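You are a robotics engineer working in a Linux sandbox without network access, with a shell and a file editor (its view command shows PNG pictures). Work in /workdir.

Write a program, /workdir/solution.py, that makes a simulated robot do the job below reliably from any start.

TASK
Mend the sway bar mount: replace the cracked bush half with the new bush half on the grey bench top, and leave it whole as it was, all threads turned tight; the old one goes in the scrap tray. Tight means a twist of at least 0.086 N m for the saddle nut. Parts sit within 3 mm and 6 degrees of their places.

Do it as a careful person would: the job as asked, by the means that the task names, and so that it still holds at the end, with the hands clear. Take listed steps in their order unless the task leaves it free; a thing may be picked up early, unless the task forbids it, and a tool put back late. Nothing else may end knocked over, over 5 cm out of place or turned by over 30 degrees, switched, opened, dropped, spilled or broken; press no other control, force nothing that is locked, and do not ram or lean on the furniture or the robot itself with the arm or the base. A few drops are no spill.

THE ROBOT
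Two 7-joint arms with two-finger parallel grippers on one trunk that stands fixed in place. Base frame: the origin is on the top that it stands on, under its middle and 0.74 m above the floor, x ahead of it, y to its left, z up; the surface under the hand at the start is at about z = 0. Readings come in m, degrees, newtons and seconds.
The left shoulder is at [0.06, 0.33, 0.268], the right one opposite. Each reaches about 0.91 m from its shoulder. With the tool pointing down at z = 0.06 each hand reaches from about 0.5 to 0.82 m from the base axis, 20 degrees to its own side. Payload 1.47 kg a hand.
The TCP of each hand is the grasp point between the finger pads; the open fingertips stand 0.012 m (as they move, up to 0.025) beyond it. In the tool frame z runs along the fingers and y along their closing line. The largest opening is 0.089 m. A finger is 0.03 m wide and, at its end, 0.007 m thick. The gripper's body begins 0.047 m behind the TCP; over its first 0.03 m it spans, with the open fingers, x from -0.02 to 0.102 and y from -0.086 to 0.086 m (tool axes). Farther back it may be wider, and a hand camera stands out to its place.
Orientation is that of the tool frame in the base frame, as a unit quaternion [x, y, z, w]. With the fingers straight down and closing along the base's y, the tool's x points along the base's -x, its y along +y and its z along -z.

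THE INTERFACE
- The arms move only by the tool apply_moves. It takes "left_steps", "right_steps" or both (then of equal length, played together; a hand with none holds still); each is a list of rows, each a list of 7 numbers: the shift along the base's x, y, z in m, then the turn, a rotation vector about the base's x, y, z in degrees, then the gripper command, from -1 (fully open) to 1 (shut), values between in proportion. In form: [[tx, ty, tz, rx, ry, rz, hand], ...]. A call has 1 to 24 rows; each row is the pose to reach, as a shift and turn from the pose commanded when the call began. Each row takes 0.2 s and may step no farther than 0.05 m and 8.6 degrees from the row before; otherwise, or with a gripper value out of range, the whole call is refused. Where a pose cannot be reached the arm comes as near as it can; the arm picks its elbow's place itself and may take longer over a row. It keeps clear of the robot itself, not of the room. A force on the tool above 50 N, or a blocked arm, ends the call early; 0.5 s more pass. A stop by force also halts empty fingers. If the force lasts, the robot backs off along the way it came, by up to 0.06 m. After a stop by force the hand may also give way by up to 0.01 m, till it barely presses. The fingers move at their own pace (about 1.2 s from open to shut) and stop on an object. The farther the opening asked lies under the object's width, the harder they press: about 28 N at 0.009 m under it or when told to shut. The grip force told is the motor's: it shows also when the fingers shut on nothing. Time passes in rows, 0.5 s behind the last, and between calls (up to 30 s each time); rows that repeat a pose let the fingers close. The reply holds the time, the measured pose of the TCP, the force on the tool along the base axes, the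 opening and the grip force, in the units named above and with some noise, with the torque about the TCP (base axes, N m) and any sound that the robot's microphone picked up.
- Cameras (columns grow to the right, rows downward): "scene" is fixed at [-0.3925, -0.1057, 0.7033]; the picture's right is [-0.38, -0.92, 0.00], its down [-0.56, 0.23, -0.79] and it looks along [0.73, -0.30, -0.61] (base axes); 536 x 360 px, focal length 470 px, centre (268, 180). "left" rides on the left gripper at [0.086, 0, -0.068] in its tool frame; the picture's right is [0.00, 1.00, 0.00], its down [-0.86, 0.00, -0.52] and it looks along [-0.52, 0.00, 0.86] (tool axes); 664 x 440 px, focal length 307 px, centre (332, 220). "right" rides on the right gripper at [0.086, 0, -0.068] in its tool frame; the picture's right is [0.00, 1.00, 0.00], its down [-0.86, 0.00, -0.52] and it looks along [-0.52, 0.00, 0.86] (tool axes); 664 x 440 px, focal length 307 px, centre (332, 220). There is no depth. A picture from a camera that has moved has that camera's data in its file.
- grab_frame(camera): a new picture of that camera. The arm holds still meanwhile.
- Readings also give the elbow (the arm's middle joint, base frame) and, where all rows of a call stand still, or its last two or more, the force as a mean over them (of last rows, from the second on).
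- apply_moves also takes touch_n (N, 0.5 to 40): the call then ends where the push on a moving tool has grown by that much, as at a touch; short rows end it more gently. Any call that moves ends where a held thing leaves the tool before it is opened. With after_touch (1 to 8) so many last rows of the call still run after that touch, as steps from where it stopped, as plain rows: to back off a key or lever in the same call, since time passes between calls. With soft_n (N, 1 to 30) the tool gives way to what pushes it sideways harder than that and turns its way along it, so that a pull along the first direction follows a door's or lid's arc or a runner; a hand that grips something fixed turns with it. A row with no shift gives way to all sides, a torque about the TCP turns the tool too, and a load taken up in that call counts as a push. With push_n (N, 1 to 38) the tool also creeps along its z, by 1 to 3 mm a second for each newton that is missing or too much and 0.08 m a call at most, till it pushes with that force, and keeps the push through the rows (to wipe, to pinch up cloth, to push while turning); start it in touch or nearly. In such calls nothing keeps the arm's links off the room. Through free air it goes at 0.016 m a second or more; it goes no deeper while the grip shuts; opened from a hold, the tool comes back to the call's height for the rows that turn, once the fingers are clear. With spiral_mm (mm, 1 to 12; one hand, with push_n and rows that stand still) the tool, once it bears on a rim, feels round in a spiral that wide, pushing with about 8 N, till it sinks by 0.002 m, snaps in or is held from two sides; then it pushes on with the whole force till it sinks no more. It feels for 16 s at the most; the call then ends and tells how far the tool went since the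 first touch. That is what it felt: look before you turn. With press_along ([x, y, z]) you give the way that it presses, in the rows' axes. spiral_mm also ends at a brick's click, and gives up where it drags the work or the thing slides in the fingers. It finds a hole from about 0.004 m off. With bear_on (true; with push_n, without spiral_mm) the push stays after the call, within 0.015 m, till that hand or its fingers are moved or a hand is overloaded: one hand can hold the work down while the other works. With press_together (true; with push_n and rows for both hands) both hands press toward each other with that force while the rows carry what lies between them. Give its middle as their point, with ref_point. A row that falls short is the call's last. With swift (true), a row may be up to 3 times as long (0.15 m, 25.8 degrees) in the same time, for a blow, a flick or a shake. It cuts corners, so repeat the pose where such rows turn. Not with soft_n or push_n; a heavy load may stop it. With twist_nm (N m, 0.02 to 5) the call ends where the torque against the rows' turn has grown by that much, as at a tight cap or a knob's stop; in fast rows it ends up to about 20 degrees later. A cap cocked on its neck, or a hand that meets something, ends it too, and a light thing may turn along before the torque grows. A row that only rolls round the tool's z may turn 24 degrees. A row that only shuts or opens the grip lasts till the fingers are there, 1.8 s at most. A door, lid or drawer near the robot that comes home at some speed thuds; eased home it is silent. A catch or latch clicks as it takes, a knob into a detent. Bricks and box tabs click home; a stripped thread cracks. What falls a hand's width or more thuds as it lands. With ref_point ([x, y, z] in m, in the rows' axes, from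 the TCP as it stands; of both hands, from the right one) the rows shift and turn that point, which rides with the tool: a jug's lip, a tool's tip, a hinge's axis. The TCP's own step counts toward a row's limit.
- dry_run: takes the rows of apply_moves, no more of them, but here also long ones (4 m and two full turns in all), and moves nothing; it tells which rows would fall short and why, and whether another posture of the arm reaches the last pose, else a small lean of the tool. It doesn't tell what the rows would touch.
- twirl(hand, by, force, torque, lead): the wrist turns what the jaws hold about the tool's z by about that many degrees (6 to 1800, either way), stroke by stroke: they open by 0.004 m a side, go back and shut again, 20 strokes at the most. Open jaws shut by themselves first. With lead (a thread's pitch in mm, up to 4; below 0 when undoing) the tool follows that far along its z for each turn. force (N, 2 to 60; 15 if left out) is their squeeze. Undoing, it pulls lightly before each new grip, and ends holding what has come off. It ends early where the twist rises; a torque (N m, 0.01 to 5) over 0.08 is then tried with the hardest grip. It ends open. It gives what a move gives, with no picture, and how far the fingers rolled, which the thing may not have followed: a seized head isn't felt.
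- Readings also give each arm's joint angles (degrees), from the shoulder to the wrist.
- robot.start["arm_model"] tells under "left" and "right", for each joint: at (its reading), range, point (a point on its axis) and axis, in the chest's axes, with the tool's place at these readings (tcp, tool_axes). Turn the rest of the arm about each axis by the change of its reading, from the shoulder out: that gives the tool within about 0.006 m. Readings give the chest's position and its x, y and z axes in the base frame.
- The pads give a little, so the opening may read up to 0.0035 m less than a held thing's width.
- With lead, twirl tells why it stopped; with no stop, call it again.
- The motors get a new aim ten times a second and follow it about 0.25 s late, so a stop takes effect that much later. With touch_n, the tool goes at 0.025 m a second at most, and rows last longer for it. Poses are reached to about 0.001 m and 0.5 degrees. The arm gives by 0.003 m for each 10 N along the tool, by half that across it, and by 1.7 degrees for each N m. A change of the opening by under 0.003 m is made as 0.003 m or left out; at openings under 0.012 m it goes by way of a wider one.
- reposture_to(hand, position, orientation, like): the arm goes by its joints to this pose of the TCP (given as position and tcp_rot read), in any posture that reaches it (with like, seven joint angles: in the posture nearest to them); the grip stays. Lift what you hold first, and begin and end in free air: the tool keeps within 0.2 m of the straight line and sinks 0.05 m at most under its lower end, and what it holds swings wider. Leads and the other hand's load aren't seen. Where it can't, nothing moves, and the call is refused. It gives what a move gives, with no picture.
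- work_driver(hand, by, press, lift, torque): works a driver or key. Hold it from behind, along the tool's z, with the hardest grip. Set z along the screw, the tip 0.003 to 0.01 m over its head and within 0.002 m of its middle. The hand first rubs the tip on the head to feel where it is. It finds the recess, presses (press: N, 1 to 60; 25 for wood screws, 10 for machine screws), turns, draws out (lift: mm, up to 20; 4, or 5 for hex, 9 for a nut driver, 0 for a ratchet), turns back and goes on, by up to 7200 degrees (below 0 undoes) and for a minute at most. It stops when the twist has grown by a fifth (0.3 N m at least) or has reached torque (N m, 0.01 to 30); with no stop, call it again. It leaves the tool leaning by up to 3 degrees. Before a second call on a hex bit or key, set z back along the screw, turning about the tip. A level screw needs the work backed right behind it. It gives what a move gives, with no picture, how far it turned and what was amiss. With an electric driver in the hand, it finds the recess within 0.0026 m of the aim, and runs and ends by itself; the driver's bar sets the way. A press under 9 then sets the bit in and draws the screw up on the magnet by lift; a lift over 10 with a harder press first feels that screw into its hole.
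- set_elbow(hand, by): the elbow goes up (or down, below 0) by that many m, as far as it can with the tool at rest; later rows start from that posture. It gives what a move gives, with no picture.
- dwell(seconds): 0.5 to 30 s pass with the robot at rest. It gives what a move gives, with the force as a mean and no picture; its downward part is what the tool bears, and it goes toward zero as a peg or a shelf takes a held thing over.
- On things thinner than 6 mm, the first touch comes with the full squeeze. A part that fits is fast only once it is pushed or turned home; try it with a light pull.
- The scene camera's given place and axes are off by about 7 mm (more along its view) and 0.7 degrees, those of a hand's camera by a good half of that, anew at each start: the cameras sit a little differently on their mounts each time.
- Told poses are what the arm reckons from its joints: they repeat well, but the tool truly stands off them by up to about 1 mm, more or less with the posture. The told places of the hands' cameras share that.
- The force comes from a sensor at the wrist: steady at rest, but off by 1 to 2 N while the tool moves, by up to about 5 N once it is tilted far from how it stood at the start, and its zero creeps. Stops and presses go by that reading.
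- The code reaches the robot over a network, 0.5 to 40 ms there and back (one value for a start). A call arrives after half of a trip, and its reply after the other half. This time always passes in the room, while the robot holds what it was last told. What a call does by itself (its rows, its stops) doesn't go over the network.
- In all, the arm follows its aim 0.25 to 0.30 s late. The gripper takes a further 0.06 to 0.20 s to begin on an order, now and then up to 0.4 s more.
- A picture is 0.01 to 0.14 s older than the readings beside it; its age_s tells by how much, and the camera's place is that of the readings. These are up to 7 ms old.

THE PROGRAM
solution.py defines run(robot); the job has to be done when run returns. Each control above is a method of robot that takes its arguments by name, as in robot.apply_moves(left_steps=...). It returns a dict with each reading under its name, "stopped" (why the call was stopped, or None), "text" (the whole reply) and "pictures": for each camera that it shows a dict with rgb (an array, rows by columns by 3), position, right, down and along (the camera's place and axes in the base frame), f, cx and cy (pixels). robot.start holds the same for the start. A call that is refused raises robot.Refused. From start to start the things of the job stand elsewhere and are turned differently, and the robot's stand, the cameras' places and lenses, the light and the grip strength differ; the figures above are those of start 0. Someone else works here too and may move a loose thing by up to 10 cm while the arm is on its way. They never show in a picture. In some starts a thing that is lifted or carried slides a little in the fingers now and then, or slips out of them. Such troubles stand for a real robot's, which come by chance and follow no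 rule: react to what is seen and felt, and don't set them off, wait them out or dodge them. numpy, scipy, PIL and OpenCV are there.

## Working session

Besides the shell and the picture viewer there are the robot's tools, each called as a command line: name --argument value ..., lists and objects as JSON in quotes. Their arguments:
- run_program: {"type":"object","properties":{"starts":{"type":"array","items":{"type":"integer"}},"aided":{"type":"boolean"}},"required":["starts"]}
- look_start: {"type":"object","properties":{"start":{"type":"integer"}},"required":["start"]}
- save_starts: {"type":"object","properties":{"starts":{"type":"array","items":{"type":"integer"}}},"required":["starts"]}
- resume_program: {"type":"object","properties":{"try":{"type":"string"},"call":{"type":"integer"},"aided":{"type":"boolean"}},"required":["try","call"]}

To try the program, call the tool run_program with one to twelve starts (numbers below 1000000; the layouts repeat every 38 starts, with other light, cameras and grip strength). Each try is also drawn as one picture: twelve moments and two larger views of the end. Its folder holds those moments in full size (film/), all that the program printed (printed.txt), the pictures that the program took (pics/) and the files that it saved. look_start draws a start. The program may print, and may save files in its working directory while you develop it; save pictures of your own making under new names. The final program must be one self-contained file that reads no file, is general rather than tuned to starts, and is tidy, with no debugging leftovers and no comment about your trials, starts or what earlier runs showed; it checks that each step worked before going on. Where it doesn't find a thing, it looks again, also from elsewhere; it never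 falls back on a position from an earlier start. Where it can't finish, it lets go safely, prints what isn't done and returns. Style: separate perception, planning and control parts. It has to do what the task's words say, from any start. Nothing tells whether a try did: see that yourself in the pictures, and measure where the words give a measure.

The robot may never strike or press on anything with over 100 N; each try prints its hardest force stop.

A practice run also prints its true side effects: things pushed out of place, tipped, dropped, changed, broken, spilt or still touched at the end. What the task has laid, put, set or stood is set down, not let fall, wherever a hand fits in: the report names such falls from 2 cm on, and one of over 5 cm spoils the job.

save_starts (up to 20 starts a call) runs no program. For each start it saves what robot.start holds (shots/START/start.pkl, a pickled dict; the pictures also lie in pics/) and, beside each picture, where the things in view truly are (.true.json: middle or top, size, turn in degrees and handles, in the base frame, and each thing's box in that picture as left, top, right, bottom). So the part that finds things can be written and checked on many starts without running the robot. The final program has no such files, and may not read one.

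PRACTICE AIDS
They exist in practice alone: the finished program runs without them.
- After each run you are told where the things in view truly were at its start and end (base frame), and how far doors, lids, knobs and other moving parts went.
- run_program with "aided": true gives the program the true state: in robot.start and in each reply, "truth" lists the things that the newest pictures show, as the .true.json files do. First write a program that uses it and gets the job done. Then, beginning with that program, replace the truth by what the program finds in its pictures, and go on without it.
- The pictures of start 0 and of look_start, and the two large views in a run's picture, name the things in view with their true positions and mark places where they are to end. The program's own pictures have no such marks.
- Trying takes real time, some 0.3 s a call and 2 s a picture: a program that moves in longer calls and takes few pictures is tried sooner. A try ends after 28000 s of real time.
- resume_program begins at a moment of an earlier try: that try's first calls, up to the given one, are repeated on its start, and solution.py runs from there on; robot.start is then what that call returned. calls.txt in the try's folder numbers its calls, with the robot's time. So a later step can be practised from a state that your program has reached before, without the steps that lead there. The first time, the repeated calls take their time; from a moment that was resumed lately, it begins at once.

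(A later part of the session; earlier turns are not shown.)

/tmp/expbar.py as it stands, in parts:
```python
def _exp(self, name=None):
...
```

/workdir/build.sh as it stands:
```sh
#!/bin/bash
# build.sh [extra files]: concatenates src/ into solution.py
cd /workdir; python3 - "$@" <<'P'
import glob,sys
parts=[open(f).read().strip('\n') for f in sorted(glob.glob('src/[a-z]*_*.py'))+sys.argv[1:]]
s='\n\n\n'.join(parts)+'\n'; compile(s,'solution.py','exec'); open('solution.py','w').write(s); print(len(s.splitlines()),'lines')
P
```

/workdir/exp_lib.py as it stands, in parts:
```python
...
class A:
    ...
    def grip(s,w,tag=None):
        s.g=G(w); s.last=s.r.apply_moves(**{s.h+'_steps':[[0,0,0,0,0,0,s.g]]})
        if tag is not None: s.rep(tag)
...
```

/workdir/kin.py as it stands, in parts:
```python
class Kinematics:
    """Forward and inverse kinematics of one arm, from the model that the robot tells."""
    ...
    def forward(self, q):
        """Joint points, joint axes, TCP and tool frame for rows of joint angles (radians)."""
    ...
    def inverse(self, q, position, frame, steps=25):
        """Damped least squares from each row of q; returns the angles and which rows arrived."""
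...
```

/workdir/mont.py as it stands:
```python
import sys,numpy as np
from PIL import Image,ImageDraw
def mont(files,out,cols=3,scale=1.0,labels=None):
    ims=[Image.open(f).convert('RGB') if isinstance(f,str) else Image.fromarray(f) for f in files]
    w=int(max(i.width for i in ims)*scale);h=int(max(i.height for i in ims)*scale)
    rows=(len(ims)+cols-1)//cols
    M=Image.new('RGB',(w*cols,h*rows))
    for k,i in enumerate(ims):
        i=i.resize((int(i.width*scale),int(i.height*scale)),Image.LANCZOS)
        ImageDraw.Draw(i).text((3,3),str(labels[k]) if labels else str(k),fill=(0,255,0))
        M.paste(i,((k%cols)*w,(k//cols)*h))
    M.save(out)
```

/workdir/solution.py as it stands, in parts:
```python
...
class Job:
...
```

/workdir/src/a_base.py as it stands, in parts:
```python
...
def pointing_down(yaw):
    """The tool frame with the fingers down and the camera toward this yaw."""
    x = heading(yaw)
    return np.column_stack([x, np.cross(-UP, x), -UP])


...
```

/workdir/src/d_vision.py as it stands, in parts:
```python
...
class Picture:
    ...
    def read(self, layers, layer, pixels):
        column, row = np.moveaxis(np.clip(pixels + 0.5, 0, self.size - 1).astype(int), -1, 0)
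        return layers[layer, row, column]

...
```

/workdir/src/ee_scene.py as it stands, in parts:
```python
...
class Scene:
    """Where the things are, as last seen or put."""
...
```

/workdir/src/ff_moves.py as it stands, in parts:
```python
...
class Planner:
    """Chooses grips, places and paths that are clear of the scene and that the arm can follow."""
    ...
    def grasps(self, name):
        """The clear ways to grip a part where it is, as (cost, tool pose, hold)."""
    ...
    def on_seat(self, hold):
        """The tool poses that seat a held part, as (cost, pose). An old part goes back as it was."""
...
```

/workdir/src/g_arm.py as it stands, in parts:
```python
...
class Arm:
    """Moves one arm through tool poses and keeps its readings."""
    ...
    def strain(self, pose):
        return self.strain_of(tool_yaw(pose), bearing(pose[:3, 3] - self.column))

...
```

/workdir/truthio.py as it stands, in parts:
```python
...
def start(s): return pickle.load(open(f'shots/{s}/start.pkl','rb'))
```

resume_program --try "020_start0" --call 135 --aided true

```text
start 0: the program ran to its end; ended at 437 s after 96 calls; force stops 0; side effects: none; picture: runs/026_start0/film.png
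truly, at the start (base frame, m): bush half middle [0.204, -0.476, 0.014], turned 85.0 degrees; bar stub middle [0.212, -0.255, 0.048], turned -45.0 degrees; bush half middle [0.212, -0.255, 0.063], turned -45.0 degrees; saddle clamp middle [0.212, -0.255, 0.066], turned -45.0 degrees; saddle nut middle [0.165, -0.208, 0.061], turned -45.0 degrees; saddle nut middle [0.259, -0.301, 0.061], turned -45.0 degrees; cracked bush half middle [0.212, -0.255, 0.034], turned -45.0 degrees; tray top [0.422, -0.352, 0.004], turned 152.0 degrees; leaflet middle [0.404, -0.029, 0.133], turned -42.0 degrees; scrap tray middle [0.422, -0.352, 0.015], turned 152.0 degrees
truly, at the end (base frame, m): 
first [([-0.1, -0.2, 47.7], 2.6), ([-0.0, -0.2, 49.0], -0.2)] []
3 gap 0.7 [ 0.5  0.  -3.3] held ([-1.0, -0.3, 48.7], 3.3) -> [([-0.2, -0.5, 47.8], 3.6), ([0.0, -0.1, 48.8], -0.1)] [([-0.2, -0.3, 47.8], 4.1), ([0.1, -0.0, 49.2], -0.4)] []
0 gap -0.1 [-0.5 -0.3 -3.3] held ([-0.3, -0.0, 48.0], -0.2) -> [([-0.1, -0.4, 47.9], 2.8), ([0.2, -0.9, 49.2], -0.5)] [([-0.0, -0.6, 47.7], 3.0), ([0.3, -0.9, 48.9], -0.2)] []
2 gap 0.2 [ 0.2  0.2 -2.9] held ([-0.3, -0.0, 48.1], 1.9) -> [([-0.2, 0.0, 47.8], 2.9), ([0.1, -0.3, 49.2], -0.3)] [([-0.1, 0.1, 47.7], 2.7), ([0.1, -0.1, 48.5], 0.0)] []
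The mount is mended.
```

```bash
cd /workdir
cp /tmp/expbar.py expbar.py; python3 resume.py 020_start0 9 10 && cat expbar.py >> solution.py && cat >> solution.py <<'P'
_f = Job.fit
def _both(self, name):
    _f(self, name); _exp(self)
Job.fit = _both
WATCH, ROLLS, LIFT = ['bar', 'new half'], [3, 0, 2, 5, -2, 3], .015
P
```

```text
1930 lines
020_start0 call 195
```

resume_program --try "020_start0" --call 195

```text
start 0: the program ran to its end; ended at 675 s after 207 calls; force stops 0; side effects: none; picture: runs/027_start0/film.png
truly, at the start (base frame, m): bush half middle [0.204, -0.476, 0.014], turned 85.0 degrees; bar stub middle [0.212, -0.255, 0.048], turned -45.0 degrees; bush half middle [0.212, -0.255, 0.063], turned -45.0 degrees; saddle clamp middle [0.212, -0.255, 0.066], turned -45.0 degrees; saddle nut middle [0.165, -0.208, 0.061], turned -45.0 degrees; saddle nut middle [0.259, -0.301, 0.061], turned -45.0 degrees; cracked bush half middle [0.212, -0.255, 0.034], turned -45.0 degrees; tray top [0.422, -0.352, 0.004], turned 152.0 degrees; leaflet middle [0.404, -0.029, 0.133], turned -42.0 degrees; scrap tray middle [0.422, -0.352, 0.015], turned 152.0 degrees
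truly, at the end (base frame, m): 
first [([-0.2, 0.3, 46.5], 5.7), ([0.6, 0.5, 45.5], -1.0)] []
3 gap 0.1 [ 0.   0.4 -3.8] held ([-0.3, 0.4, 48.1], 3.0) -> [([-0.3, 0.2, 46.4], 6.2), ([0.6, 0.8, 45.5], -1.5)] [([-0.3, 0.1, 46.5], 5.9), ([0.6, 0.7, 45.5], -1.2)] []
0 gap 0.6 [-0.1  0.1 -4.2] held ([0.4, -0.1, 48.8], 0.2) -> [([-0.4, 0.6, 46.6], 6.0), ([0.5, 0.8, 45.9], -1.1)] [([-0.4, 0.5, 46.4], 6.0), ([0.6, 0.9, 45.8], -1.3)] []
2 gap 0.6 [ 0.1  0.  -4.2] held ([0.0, 0.0, 48.7], 2.0) -> [([-0.3, -0.2, 46.5], 5.3), ([0.6, 0.5, 45.5], -1.3)] [([-0.3, -0.3, 46.4], 5.3), ([0.6, 0.3, 45.4], -1.3)] []
5 gap -0.5 [-0.3  0.2 -3.2] held ([0.1, -0.3, 47.9], 5.0) -> [([-0.2, -0.2, 46.3], 8.5), ([-0.5, 0.6, 45.8], -1.1)] [([-0.2, -0.2, 46.3], 8.6), ([-0.4, 0.7, 45.7], -1.0)] []
-2 gap -0.0 [-0.8  0.7 -2.5] held ([0.1, 0.7, 48.2], -2.0) -> [([-0.4, 0.7, 46.2], 5.5), ([0.6, 0.7, 45.5], -1.6)] [([-0.4, 0.8, 46.2], 5.9), ([0.5, 0.8, 45.0], -1.3)] []
3 gap 0.4 [ 0.1  0.1 -4.1] held ([-0.2, -0.5, 48.4], 3.1) -> [([-0.3, -0.3, 46.2], 5.7), ([0.4, 0.5, 44.7], -0.8)] [([-0.5, -0.3, 46.3], 5.5), ([0.4, 0.6, 45.2], -1.3)] []
The mount is mended.
```

```bash
cd /workdir
cat > /tmp/ik.py <<'P'
import sys; sys.path.insert(0,'/workdir')
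from dev import *
import builtins; builtins.note=lambda *a:None
exec(open('/workdir/kin.py').read())
s=pickle.load(open('/workdir/shots/0/start.pkl','rb'))
K=Kinematics(s['arm_model']['right'],np.array(s['chest position']))
col=np.array([.06,-.33,0])
q=np.radians([[0,-25,0,100,0,80,0]])
for z in (.42,.5,.6):
  for r in (.25,.35,.4,.45,.5):
        q,ok=K.inverse(q,col+[r,0,z],pointing_down(0),60)
        pts,ax,t,_=K.forward(q)
        print(r,z,ok,np.degrees(q[0]).round(0),'elbow',(pts[0,3]-col).round(2))
class R: start=s
arm=Arm(R,'right'); st=pickle.load(open('/workdir/runs/025_start0/state10.pkl','rb'))
sc=Scene([np.zeros(3),col,np.array([.06,.33,0])]); sc.poses=st['poses']; arm.posture='tucked'; pl=Planner(arm,sc)
print({k:v[:3,3].round(3).tolist() for k,v in sc.poses.items()})
for c,t,h in pl.grasps('upper half'): print(round(c,2),h.grip.axis,round(arm.strain(t)),t[2,2].round(2),[(round(a,2),round(arm.strain(b))) for a,b in pl.on_seat(h)])
P
python3 /tmp/ik.py
```

```text
0.25 0.42 [ True] [  0. -40.   0. 119.   0. 101.   0.] elbow [-0.15 -0.    0.53]
0.35 0.42 [ True] [  0. -22.   0. 107.   0.  95.   0.] elbow [-0.06 -0.    0.56]
0.4 0.42 [ True] [ -0. -12.   0.  98.   0.  94.   0.] elbow [-0.01 -0.    0.57]
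0.45 0.42 [ True] [-0. -3.  0. 88.  0. 94.  0.] elbow [ 0.04 -0.    0.56]
0.5 0.42 [ True] [-0.  8.  0. 76. -0. 97.  0.] elbow [ 0.09 -0.    0.55]
0.25 0.5 [ True] [ -0. -32.   0. 100.   0. 113.   0.] elbow [-0.11 -0.    0.54]
0.35 0.5 [ True] [ -0. -15.   0.  87.   0. 109.   0.] elbow [-0.03 -0.    0.56]
0.4 0.5 [ True] [ -0.  -6.   0.  77.   0. 108.   0.] elbow [ 0.02 -0.    0.56]
0.45 0.5 [ True] [ -0.   5.   0.  64.   0. 110.   0.] elbow [ 0.08 -0.    0.55]
0.5 0.5 [ True] [ -0.  21.   0.  42.  -0. 117.   0.] elbow [ 0.15 -0.    0.52]
0.25 0.6 [ True] [ -0. -17.   0.  66.   0. 131.   0.] elbow [-0.03 -0.    0.56]
0.35 0.6 [ True] [ -0.   5.   0.  42.   0. 133.   0.] elbow [ 0.08 -0.    0.56]
0.4 0.6 [False] [ -0.   8.   0.  43.  -0. 128.   0.] elbow [ 0.09 -0.    0.55]
0.45 0.6 [False] [-35.  22.  68.  43. -22. 130.  23.] elbow [ 0.13 -0.03  0.53]
0.5 0.6 [False] [-30.  25.  64.  44. -22. 127.  26.] elbow [ 0.15 -0.03  0.52]
{'stand': [0.212, -0.255, 0.0], 'cracked half': [0.416, -0.352, 0.033], 'bar': [0.212, -0.254, 0.046], 'upper half': [0.303, -0.165, -0.0], 'clamp': [0.287, -0.42, 0.0], 'first nut': [0.226, -0.148, -0.0], 'second nut': [0.318, -0.241, 0.0], 'leaflet': [0.398, -0.033, 0.002], 'tray': [0.424, -0.352, -0.0], 'new half': [0.212, -0.255, 0.049]}
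1.94 [0. 1. 0.] 86 -1.0 []
2.23 [0. 1. 0.] -94 -1.0 []
3.09 [0. 1. 0.] 86 -0.87 []
4.61 [1. 0. 0.] 177 -0.87 [(1.95, -102), (3.45, 80)]
```

```bash
cd /workdir && ls && wc -l src/*.py && cat build.sh
```

```text
T.py
build.sh
crop.py
dev.py
devmodels.py
devnote.py
devvis.py
dims.py
dims_fit.py
ed.py
err3.npy
exp1.py
exp_lib.py
exp_survey.py
expbar.py
fitdims.py
geo.py
kin.py
kt.py
lay.py
lib0.py
mont.py
pics
probe_head.py
resume.py
runs
shots
solution.py
src
start0
summ.py
t1.py
t2.py
t3.py
t4.py
t5.py
t6.py
t7.py
t8.py
truthio.py
   78 src/a_base.py
  190 src/b_solids.py
  161 src/c_parts.py
  143 src/d_vision.py
  240 src/e_fit.py
  122 src/ee_scene.py
  139 src/f_plan.py
  194 src/ff_moves.py
  122 src/g_arm.py
  217 src/h_hand.py
  248 src/i_job.py
 1854 total
#!/bin/bash
# build.sh [extra files]: concatenates src/ into solution.py
cd /workdir; python3 - "$@" <<'P'
import glob,sys
parts=[open(f).read().strip('\n') for f in sorted(glob.glob('src/[a-z]*_*.py'))+sys.argv[1:]]
s='\n\n\n'.join(parts)+'\n'; compile(s,'solution.py','exec'); open('solution.py','w').write(s); print(len(s.splitlines()),'lines')
P
```

```bash
cd /workdir && cat src/a_base.py src/b_solids.py src/c_parts.py
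```

```text
import itertools
import math
from functools import partial
from typing import NamedTuple

import cv2
import numpy as np
from scipy import ndimage
from scipy.optimize import least_squares
from scipy.spatial import ConvexHull
from scipy.spatial.transform import Rotation as Rot

UP = np.array([0.0, 0.0, 1.0])
FULL_OPENING = 0.0889


class Mishap(Exception):
    """A step went wrong in a way that a new try may mend."""


class Trouble(Exception):
    """The job cannot go on."""


def wrap(angle, period=360.0):
    return (angle + period / 2) % period - period / 2


def heading(yaw):
    return np.array([math.cos(math.radians(yaw)), math.sin(math.radians(yaw)), 0.0])


def bearing(vector):
    return math.degrees(math.atan2(vector[1], vector[0]))


def at_height(point, z):
    return np.array([point[0], point[1], z])


def turned(axis, angle):
    return Rot.from_euler(axis, angle, degrees=True).as_matrix()


def pose_of(position, frame=None):
    pose = np.eye(4)
    pose[:3, 3] = position
    if frame is not None:
        pose[:3, :3] = frame
    return pose


def placed(pose, points):
    return np.asarray(points) @ pose[:3, :3].T + pose[:3, 3]


def turn_between(first, second):
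    """The rotation vector, in degrees, that takes one pose's or frame's axes to another's."""
    return Rot.from_matrix(second[:3, :3] @ first[:3, :3].T).as_rotvec(degrees=True)


def nudged(pose, step):
    """A pose shifted by step[:3] and turned about its own origin by step[3:] (radians)."""
    return pose_of(pose[:3, 3] + step[:3], Rot.from_rotvec(step[3:]).as_matrix() @ pose[:3, :3])


def pointing_down(yaw):
    """The tool frame with the fingers down and the camera toward this yaw."""
    x = heading(yaw)
    return np.column_stack([x, np.cross(-UP, x), -UP])


def tip_reach(opening):
    """How far the fingertips stand beyond the TCP."""
    return float(np.interp(opening, [0.0, 0.017, 0.032, 0.044, 0.052, 0.07, FULL_OPENING],
                           [0.0250, 0.0255, 0.0249, 0.0238, 0.0227, 0.0186, 0.0125]))


# ---------------------------------------------------------------------------- solids

COLOURS = [None, 'red', 'brown', 'brass', 'yellow', 'dark']


def cross2(a, b):
    return a[..., 0] * b[..., 1] - a[..., 1] * b[..., 0]


def spread(length, spacing):
    """Shares of a length, about one spacing apart."""
    count = max(1, round(length / spacing))
    return (np.arange(count) + 0.5) / count


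def arc(radius, first, last, count, centre=(0.0, 0.0)):
    angles = np.radians(np.linspace(first, last, count))
    return list(np.column_stack([np.cos(angles), np.sin(angles)]) * radius + centre)


def circle(radius, centre=(0.0, 0.0), count=20):
    return arc(radius, 0, 360, count + 1, centre)[:-1]


def hexagon(across_flats, first=0.0, centre=(0.0, 0.0)):
    return arc(across_flats / math.sqrt(3), first, first + 300, 6, centre)


def mirrored(half):
    """A whole outline from its half with positive first coordinates."""
    return list(half) + [(-a, b) for a, b in reversed(half) if abs(a) > 1e-9]


def rectangle(half_x, half_y):
    return mirrored([(half_x, -half_y), (half_x, half_y)])


class Prism:
    """An outline drawn out along one axis. Holes are outlines that show on its two ends."""

    def __init__(self, outline, axis, span, colour=None, holes=()):
        outline = np.array(outline, float)
        anticlockwise = cross2(outline, np.roll(outline, -1, 0)).sum() > 0
        self.outline = outline if anticlockwise else outline[::-1]
        self.sides = np.roll(self.outline, -1, 0) - self.outline
        self.axis, self.order = axis, {'x': [1, 2, 0], 'y': [0, 2, 1], 'z': [0, 1, 2]}[axis]
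        self.span = sorted(span)
        self.colour = colour
        self.holes = [np.array(hole) for hole in holes]
        self.box = np.column_stack([[outline.min(0), outline.max(0)], self.span])

    def scaled(self, factors):
        factors = factors[self.order]
        return Prism(self.outline * factors[:2], self.axis, np.multiply(self.span, factors[2]), self.colour)

    def lift(self, flat, along):
        flat, along = np.atleast_2d(flat), np.atleast_1d(along)
        points = np.empty((max(len(flat), len(along)), 3))
        points[:, self.order[:2]] = flat
        points[:, self.order[2]] = along
        return points

    def corners(self):
        return np.vstack([self.lift(self.outline, end) for end in self.span])

    def meets(self, starts, ends):
        """Which of these straight pieces lie partly inside."""
        start = starts[:, self.order]
        run = (ends - starts)[:, self.order] + [1.3e-9, 1.7e-9, 1.1e-9]
        shares = (self.box[:, None] - start) / run
        first = np.maximum(shares.min(0).max(1), 0)
        last = np.minimum(shares.max(0).min(1), 1)
        hit = last > first
        if hit.any():
            run = run[hit, None, :2]
            offset = self.outline - start[hit, None, :2]
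            slant = cross2(run, self.sides) + 1e-30
            on_side, on_run = cross2(offset, run) / slant, cross2(offset, self.sides) / slant
            ahead = (on_side >= 0) & (on_side < 1) & (on_run > first[hit, None] - 1e-7)
            hit[hit] = (ahead & (on_run < last[hit, None])).any(1) | (ahead.sum(1) % 2 == 1)
        return hit

    def side_normals(self):
        return self.sides[:, ::-1] * [1, -1] / np.linalg.norm(self.sides, axis=1)[:, None]

    def edges(self, spacing):
        """Points on the edges, with the edge's direction and the normals of its two faces."""
        normals = self.side_normals()
        low, high = self.span
        runs = []
        for k, corner in enumerate(self.outline):
            along = low + (high - low) * spread(high - low, spacing)
            runs.append((self.lift(corner, along), self.lift((0, 0), 1),
                         self.lift(normals[k - 1], 0), self.lift(normals[k], 0)))
        for ring in [self.outline] + self.holes:
            for k, (corner, side) in enumerate(zip(ring, np.roll(ring, -1, 0) - ring)):
                length = np.linalg.norm(side)
                flat = corner + np.outer(spread(length, spacing), side)
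                for end, outward in ((low, -1), (high, 1)):
                    cap = self.lift((0, 0), outward)
                    wall = self.lift(normals[k], 0) if ring is self.outline else cap
                    runs.append((self.lift(flat, end), self.lift(side / length, 0), cap, wall))
        return np.concatenate([np.stack(np.broadcast_arrays(*run), 1) for run in runs])

    def faces(self, spacing):
        """Points on the faces, with their normals."""
        low, high = self.span
        along = low + (high - low) * spread(high - low, spacing)
        runs = []
        for corner, side, normal in zip(self.outline, self.sides, self.side_normals()):
            for share in spread(np.linalg.norm(side), spacing):
                runs.append((self.lift(corner + share * side, along), self.lift(normal, 0)))
        size = self.box[1] - self.box[0]
        grid = np.array([(a, b) for a in spread(size[0], spacing) for b in spread(size[1], spacing)])
        grid = self.box[0, :2] + grid * size[:2]
        middle = self.lift(grid, (low + high) / 2)
        grid = grid[self.meets(middle, middle)]
        for hole in self.holes:
            centre = hole.mean(0)
            grid = grid[np.linalg.norm(grid - centre, axis=1) > np.linalg.norm(hole[0] - centre)]
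        if len(grid):
            runs += [(self.lift(grid, end), self.lift((0, 0), way)) for end, way in ((low, -1), (high, 1))]
        return np.concatenate([np.stack(np.broadcast_arrays(*run), 1) for run in runs])


class Hull:
    """The convex cover of some points."""

    def __init__(self, points):
        hull = ConvexHull(points)
        self.corners = points[hull.vertices]
        self.planes = np.unique(hull.equations.round(5), axis=0)
        self.radius = np.linalg.norm(self.corners, axis=1).max()
        self.middle = (points.min(0) + points.max(0)) / 2
        self.pieces = [self]


class Shape(Hull):
    """A rigid thing made of prisms, with sample points on its edges and faces."""

    def __init__(self, prisms, spacing):
        super().__init__(np.vstack([prism.corners() for prism in prisms]))
        self.prisms = prisms
        self.pieces = [Hull(prism.corners()) for prism in prisms]
        edges = np.concatenate([prism.edges(spacing) for prism in prisms])
        point, first, second = edges[:, 0], edges[:, 2], edges[:, 3]
        covered = [self.holds(point + 4e-4 * out - 1e-4 * back) for out, back in
                   ((first, second), (second, first), (first + second, 0 * first))]
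        self.edges = edges[~(covered[0] | covered[1] | covered[2])]
        likeness = (self.edges[:, 2] * self.edges[:, 3]).sum(1)
        self.sharp = (likeness < 0.9) | (likeness > 0.9999)
        faces = [prism.faces(1.6 * spacing) for prism in prisms]
        colours = np.repeat([COLOURS.index(prism.colour) for prism in prisms], [len(f) for f in faces])
        faces = np.concatenate(faces)
        outside = ~self.holds(faces[:, 0] + 4e-4 * faces[:, 1])
        self.faces, self.colours = faces[outside], colours[outside]

    def meets(self, starts, ends):
        return np.any([prism.meets(starts, ends) for prism in self.prisms], axis=0)

    def holds(self, points):
        return self.meets(points, points)

    def squashed(self, axis, factor):
        return Shape([prism.scaled(1 + (factor - 1) * np.abs(axis)) for prism in self.prisms], 0.003)

    def resting(self, position, frame):
        """Its pose when it lies, so turned, with its middle over this point of a level surface."""
        return pose_of(position - at_height(frame @ self.middle, (self.corners @ frame[2]).min()), frame)


class Assembly(Shape):
    """Several shapes, each with its pose, taken as one."""

    def __init__(self, members):
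        Hull.__init__(self, np.vstack([placed(pose, shape.corners) for shape, pose in members]))
        self.members = [(shape, np.linalg.inv(pose)) for shape, pose in members]
        self.edges = np.concatenate([self.carried(shape.edges, pose) for shape, pose in members])
        self.faces = np.concatenate([self.carried(shape.faces, pose) for shape, pose in members])
        self.sharp = np.concatenate([shape.sharp for shape, _ in members])
        self.colours = np.concatenate([shape.colours for shape, _ in members])

    @staticmethod
    def carried(samples, pose):
        samples = samples @ pose[:3, :3].T
        samples[:, 0] += pose[:3, 3]
        return samples

    def meets(self, starts, ends):
        return np.any([shape.meets(placed(back, starts), placed(back, ends)) for shape, back in self.members], axis=0)
# ---------------------------------------------------------------------------- the things of the job

STUD_X = 0.066
STUD_TOP = 0.063
SPLIT_Z = 0.0487
PITCH = 0.0015
NUT_FLATS = 0.017
TRAY_FLOOR = 0.004
POST_RADIUS = 0.065


def bush_half(colour):
    """The origin is on the bore's axis, which is y; the bore opens upward."""
    def profile(width, top):
        return mirrored([(width - 0.0068, -0.0287), (width, -0.0219), (width, top), (0.0196, top)]
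                        + arc(0.0196, -15, -90, 6))
    flanges = [Prism(profile(0.0324, 0), 'y', (side * 0.0169, side * 0.0219), colour) for side in (-1, 1)]
    return Shape([Prism(profile(0.0291, -0.0002), 'y', (-0.0169, 0.0169), colour)] + flanges, 0.003)


def bar_stub():
    collars = [Prism(hexagon(0.0457), 'y', (side * 0.0239, side * 0.0305)) for side in (-1, 1)]
    return Shape([Prism(circle(0.0188, count=24), 'y', (-0.0619, 0.0619), 'dark', [circle(0.0151)])] + collars, 0.003)


def saddle_clamp():
    hump = mirrored([(0.0246, 0.0339), (0.0346, 0.0239), (0.0346, 0), (0.0297, 0), (0.0297, 0.022), (0.0227, 0.0291)])
    ears = [Prism(np.add(rectangle(0.0236, 0.016), (side * 0.0582, 0)), 'z', (0, 0.0046), 'brass',
                  [circle(0.0061, (side * STUD_X, 0), 16)]) for side in (-1, 1)]
    return Shape([Prism(hump, 'y', (-0.016, 0.016), 'brass')] + ears, 0.003)


def saddle_nut():
    """The origin is under the flange; two flats face along x."""
    bore = [circle(0.0052, count=16)]
    return Shape([Prism(circle(0.0105), 'z', (0, 0.002), None, bore),
                  Prism(hexagon(NUT_FLATS, 30), 'z', (0.002, 0.0125), None, bore)], 0.0015)


def mount_stand():
    """The bolted plate with its seat and studs; x runs through the studs and y along the bar."""
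    block = mirrored([(0.084, 0.005), (0.084, 0.0486), (0.03, 0.0486), (0.03, 0.027), (0.023, 0.02)])
    prisms = [Prism(rectangle(0.1113, 0.0338), 'z', (0, 0.005), 'dark'), Prism(block, 'y', (-0.0158, 0.0158), 'dark')]
    for side in (-1, 1):
        prisms.append(Prism(circle(0.0045, (side * STUD_X, 0), 16), 'z', (0.0486, STUD_TOP), 'brass'))
        for bolt in ((side * 0.1001, -0.0203), (side * 0.1001, 0.0203)):
            prisms.append(Prism(circle(0.0073, bolt, 16), 'z', (0.005, 0.006)))
            prisms.append(Prism(hexagon(0.01, 30, bolt), 'z', (0.006, 0.0124)))
    stand = Shape(prisms, 0.004)
    towers = [np.add(rectangle(0.027, 0.0243), (side * 0.057, 0.0243)) for side in (-1, 1)]
    stand.pieces[1:2] = [Hull(Prism(part, 'y', (-0.0158, 0.0158)).corners()) for part in towers + [rectangle(0.03, 0.02)]]
    return stand


def scrap_tray():
    """It is seen by its outer outline alone, but is hollow to the hand."""
    def rounded(half_x, half_y, radius=0.012):
        return mirrored(arc(radius, -90, 0, 4, (half_x - radius, radius - half_y))
                        + arc(radius, 0, 90, 4, (half_x - radius, half_y - radius)))
    tray = Shape([Prism(rounded(0.075, 0.06), 'z', (0.0285, 0.03), 'yellow'),
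                  Prism(rounded(0.07, 0.055), 'z', (0, 0.0285), 'yellow')], 0.005)
    tray.prisms = [Prism(rectangle(0.065, 0.05), 'z', (0, TRAY_FLOOR - 0.001))]
    for side in (-1, 1):
        tray.prisms.append(Prism(np.add(rectangle(0.002, 0.05), (side * 0.068, 0)), 'z', (0, 0.03)))
        tray.prisms.append(Prism(np.add(rectangle(0.065, 0.002), (0, side * 0.053)), 'z', (0, 0.03)))
    tray.pieces = [Hull(prism.corners()) for prism in tray.prisms]
    return tray


def leaflet():
    """A wedge whose printed face looks along -y, with the print's grid and its boldest drawings."""
    def patch(x, y, half_x, half_y):
        return np.array(rectangle(half_x, half_y)) + (x, y)
    grid = [patch(x, y, 0.05, 0.066) for x, y in ((-0.15, 0.073), (-0.05, 0.205), (0.05, 0.073), (0.15, 0.205))]
    drawings = [(-0.05, 0.2, 'red'), (0.152, 0.207, 'red'), (-0.158, 0.203, 'dark'), (0.152, 0.062, 'brass')]
    face = Shape([Prism(patch(0, 0.151, 0.21, 0.151), 'z', (-0.002, 0), None, grid)], 0.012)
    marks = Shape([Prism(patch(x, y, 0.02, 0.008), 'z', (0, 0.0005), colour) for x, y, colour in drawings], 0.003)
    back = Shape([Prism([(-0.09, 0), (0.0965, 0), (0.06, 0.26)], 'x', (-0.21, 0.21))], 0.05)
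    for unseen in (marks, back):
        unseen.edges, unseen.sharp = unseen.edges[:0], unseen.sharp[:0]
    lean = pose_of((0, -0.0965, 0.002), turned('x', 60))
    return Assembly([(face, lean), (marks, lean), (back, np.eye(4))])


def finger_shape(opening):
    """A little more than the two fingers fill, in the tool's frame."""
    tip, inner = tip_reach(opening) + 0.001, opening / 2 - 0.0005
    profile = [(inner, tip), (inner + 0.009, tip), (inner + 0.014, tip - 0.031), (inner + 0.03, tip - 0.051),
               (0.076, -0.055), (0.076, -0.07), (inner, -0.07)]
    return Shape([Prism([(side * y, z) for y, z in profile], 'x', (-0.016, 0.016)) for side in (-1, 1)], 0.05)


class Grip(NamedTuple):
    """A way to hold a part, in its own frame."""
    axis: tuple       # the closing line
    width: float
    depth: float      # how far under the part's middle the fingertips go


class Kind(NamedTuple):
    shape: Shape
    colour: str
    twins: list       # turns after which it looks the same
    rests: list       # the ways in which it can lie on the bench
    grips: list       # the preferred one first
    squash: float = 1.0  # the share of its width that may be left in a grip
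    spin: tuple = (0, 0, 0)  # the axis about which it may turn in its seat


X, Y, Z = np.eye(3)
UPRIGHT, OVERTURNED = np.eye(3), turned('y', 180)
HALF_TURNS = [UPRIGHT, turned('z', 180)]
HALF_RESTS = [UPRIGHT, OVERTURNED, turned('x', 90), turned('y', 90)]
ALONG_BORE, ACROSS_BORE, OVER_BORE = Grip(Y, 0.0438, 0.012), Grip(X, 0.0582, 0.008), Grip(Z, 0.0287, 0.012)
BY_THE_RIMS = Grip(X, 0.0582, -0.006)
RED_HALF = bush_half('red')
NUT = Kind(saddle_nut(), None, [turned('z', 60 * k) for k in range(6)],
           [UPRIGHT, OVERTURNED, turned('y', 101), turned('y', 95) @ turned('z', 30)],
           [Grip(heading(60 * k), NUT_FLATS, 0.0028) for k in range(3)], spin=Z)
KINDS = {
    'stand': Kind(mount_stand(), 'dark', HALF_TURNS, [UPRIGHT], []),
    'tray': Kind(scrap_tray(), 'yellow', HALF_TURNS, [UPRIGHT], []),
    'leaflet': Kind(leaflet(), 'red', [UPRIGHT], [UPRIGHT], []),
    'cracked half': Kind(bush_half('brown'), 'brown', HALF_TURNS, HALF_RESTS, [ALONG_BORE, BY_THE_RIMS, OVER_BORE], 0.7),
    'new half': Kind(RED_HALF, 'red', HALF_TURNS, HALF_RESTS, [BY_THE_RIMS, ALONG_BORE, OVER_BORE], 0.7),
    'upper half': Kind(RED_HALF, 'red', HALF_TURNS, HALF_RESTS, [ACROSS_BORE, ALONG_BORE, OVER_BORE], 0.7),
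    'bar': Kind(bar_stub(), 'dark', [flip @ turned('y', 60 * k) for flip in HALF_TURNS for k in range(6)],
                [UPRIGHT], [Grip(Y, 0.061, -0.0185)], spin=Y),
    'clamp': Kind(saddle_clamp(), 'brass', HALF_TURNS, [UPRIGHT, turned('x', 90), OVERTURNED],
                  [Grip(X, 0.0692, 0.0068), Grip(Y, 0.032, 0.0068)]),
    'first nut': NUT,
    'second nut': NUT,
}
SEATS = {
    'stand': np.eye(4),
    'cracked half': pose_of((0, 0, SPLIT_Z)),
    'new half': pose_of((0, 0, SPLIT_Z)),
    'bar': pose_of((0, 0, 0.0481)),
    'upper half': pose_of((0, 0, SPLIT_Z), OVERTURNED),
    'clamp': pose_of((0, 0, 0.049)),
    'first nut': pose_of((-STUD_X, 0, 0.0537)),
    'second nut': pose_of((STUD_X, 0, 0.0537)),
}
NUTS = ['first nut', 'second nut']
FITTED = [name for name in SEATS if name != 'new half']
WHOLE_MOUNT = Kind(Assembly([(KINDS[name].shape, SEATS[name]) for name in FITTED]), 'brass', HALF_TURNS, [UPRIGHT], [])
POST = Shape([Prism(circle(POST_RADIUS, count=12), 'z', (0, 0.03)), Prism(circle(0.048, count=12), 'z', (0.03, 0.12))], 0.05)


def nearest_twin(kind, pose, like):
    """Of the poses in which the thing looks the same, the one turned most like another."""
    twin = max(kind.twins, key=lambda turn: np.trace(like[:3, :3].T @ pose[:3, :3] @ turn))
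    return pose @ pose_of((0, 0, 0), twin)


def misfit(kind, pose, goal):
    """How far a thing is from a goal pose, in m and in degrees."""
    pose = nearest_twin(kind, pose, goal)
    shift = placed(pose, kind.shape.middle) - placed(goal, kind.shape.middle)
    turn, spin = turn_between(goal, pose), goal[:3, :3] @ kind.spin
    return np.linalg.norm(shift), np.linalg.norm(turn - spin * (spin @ turn))
```

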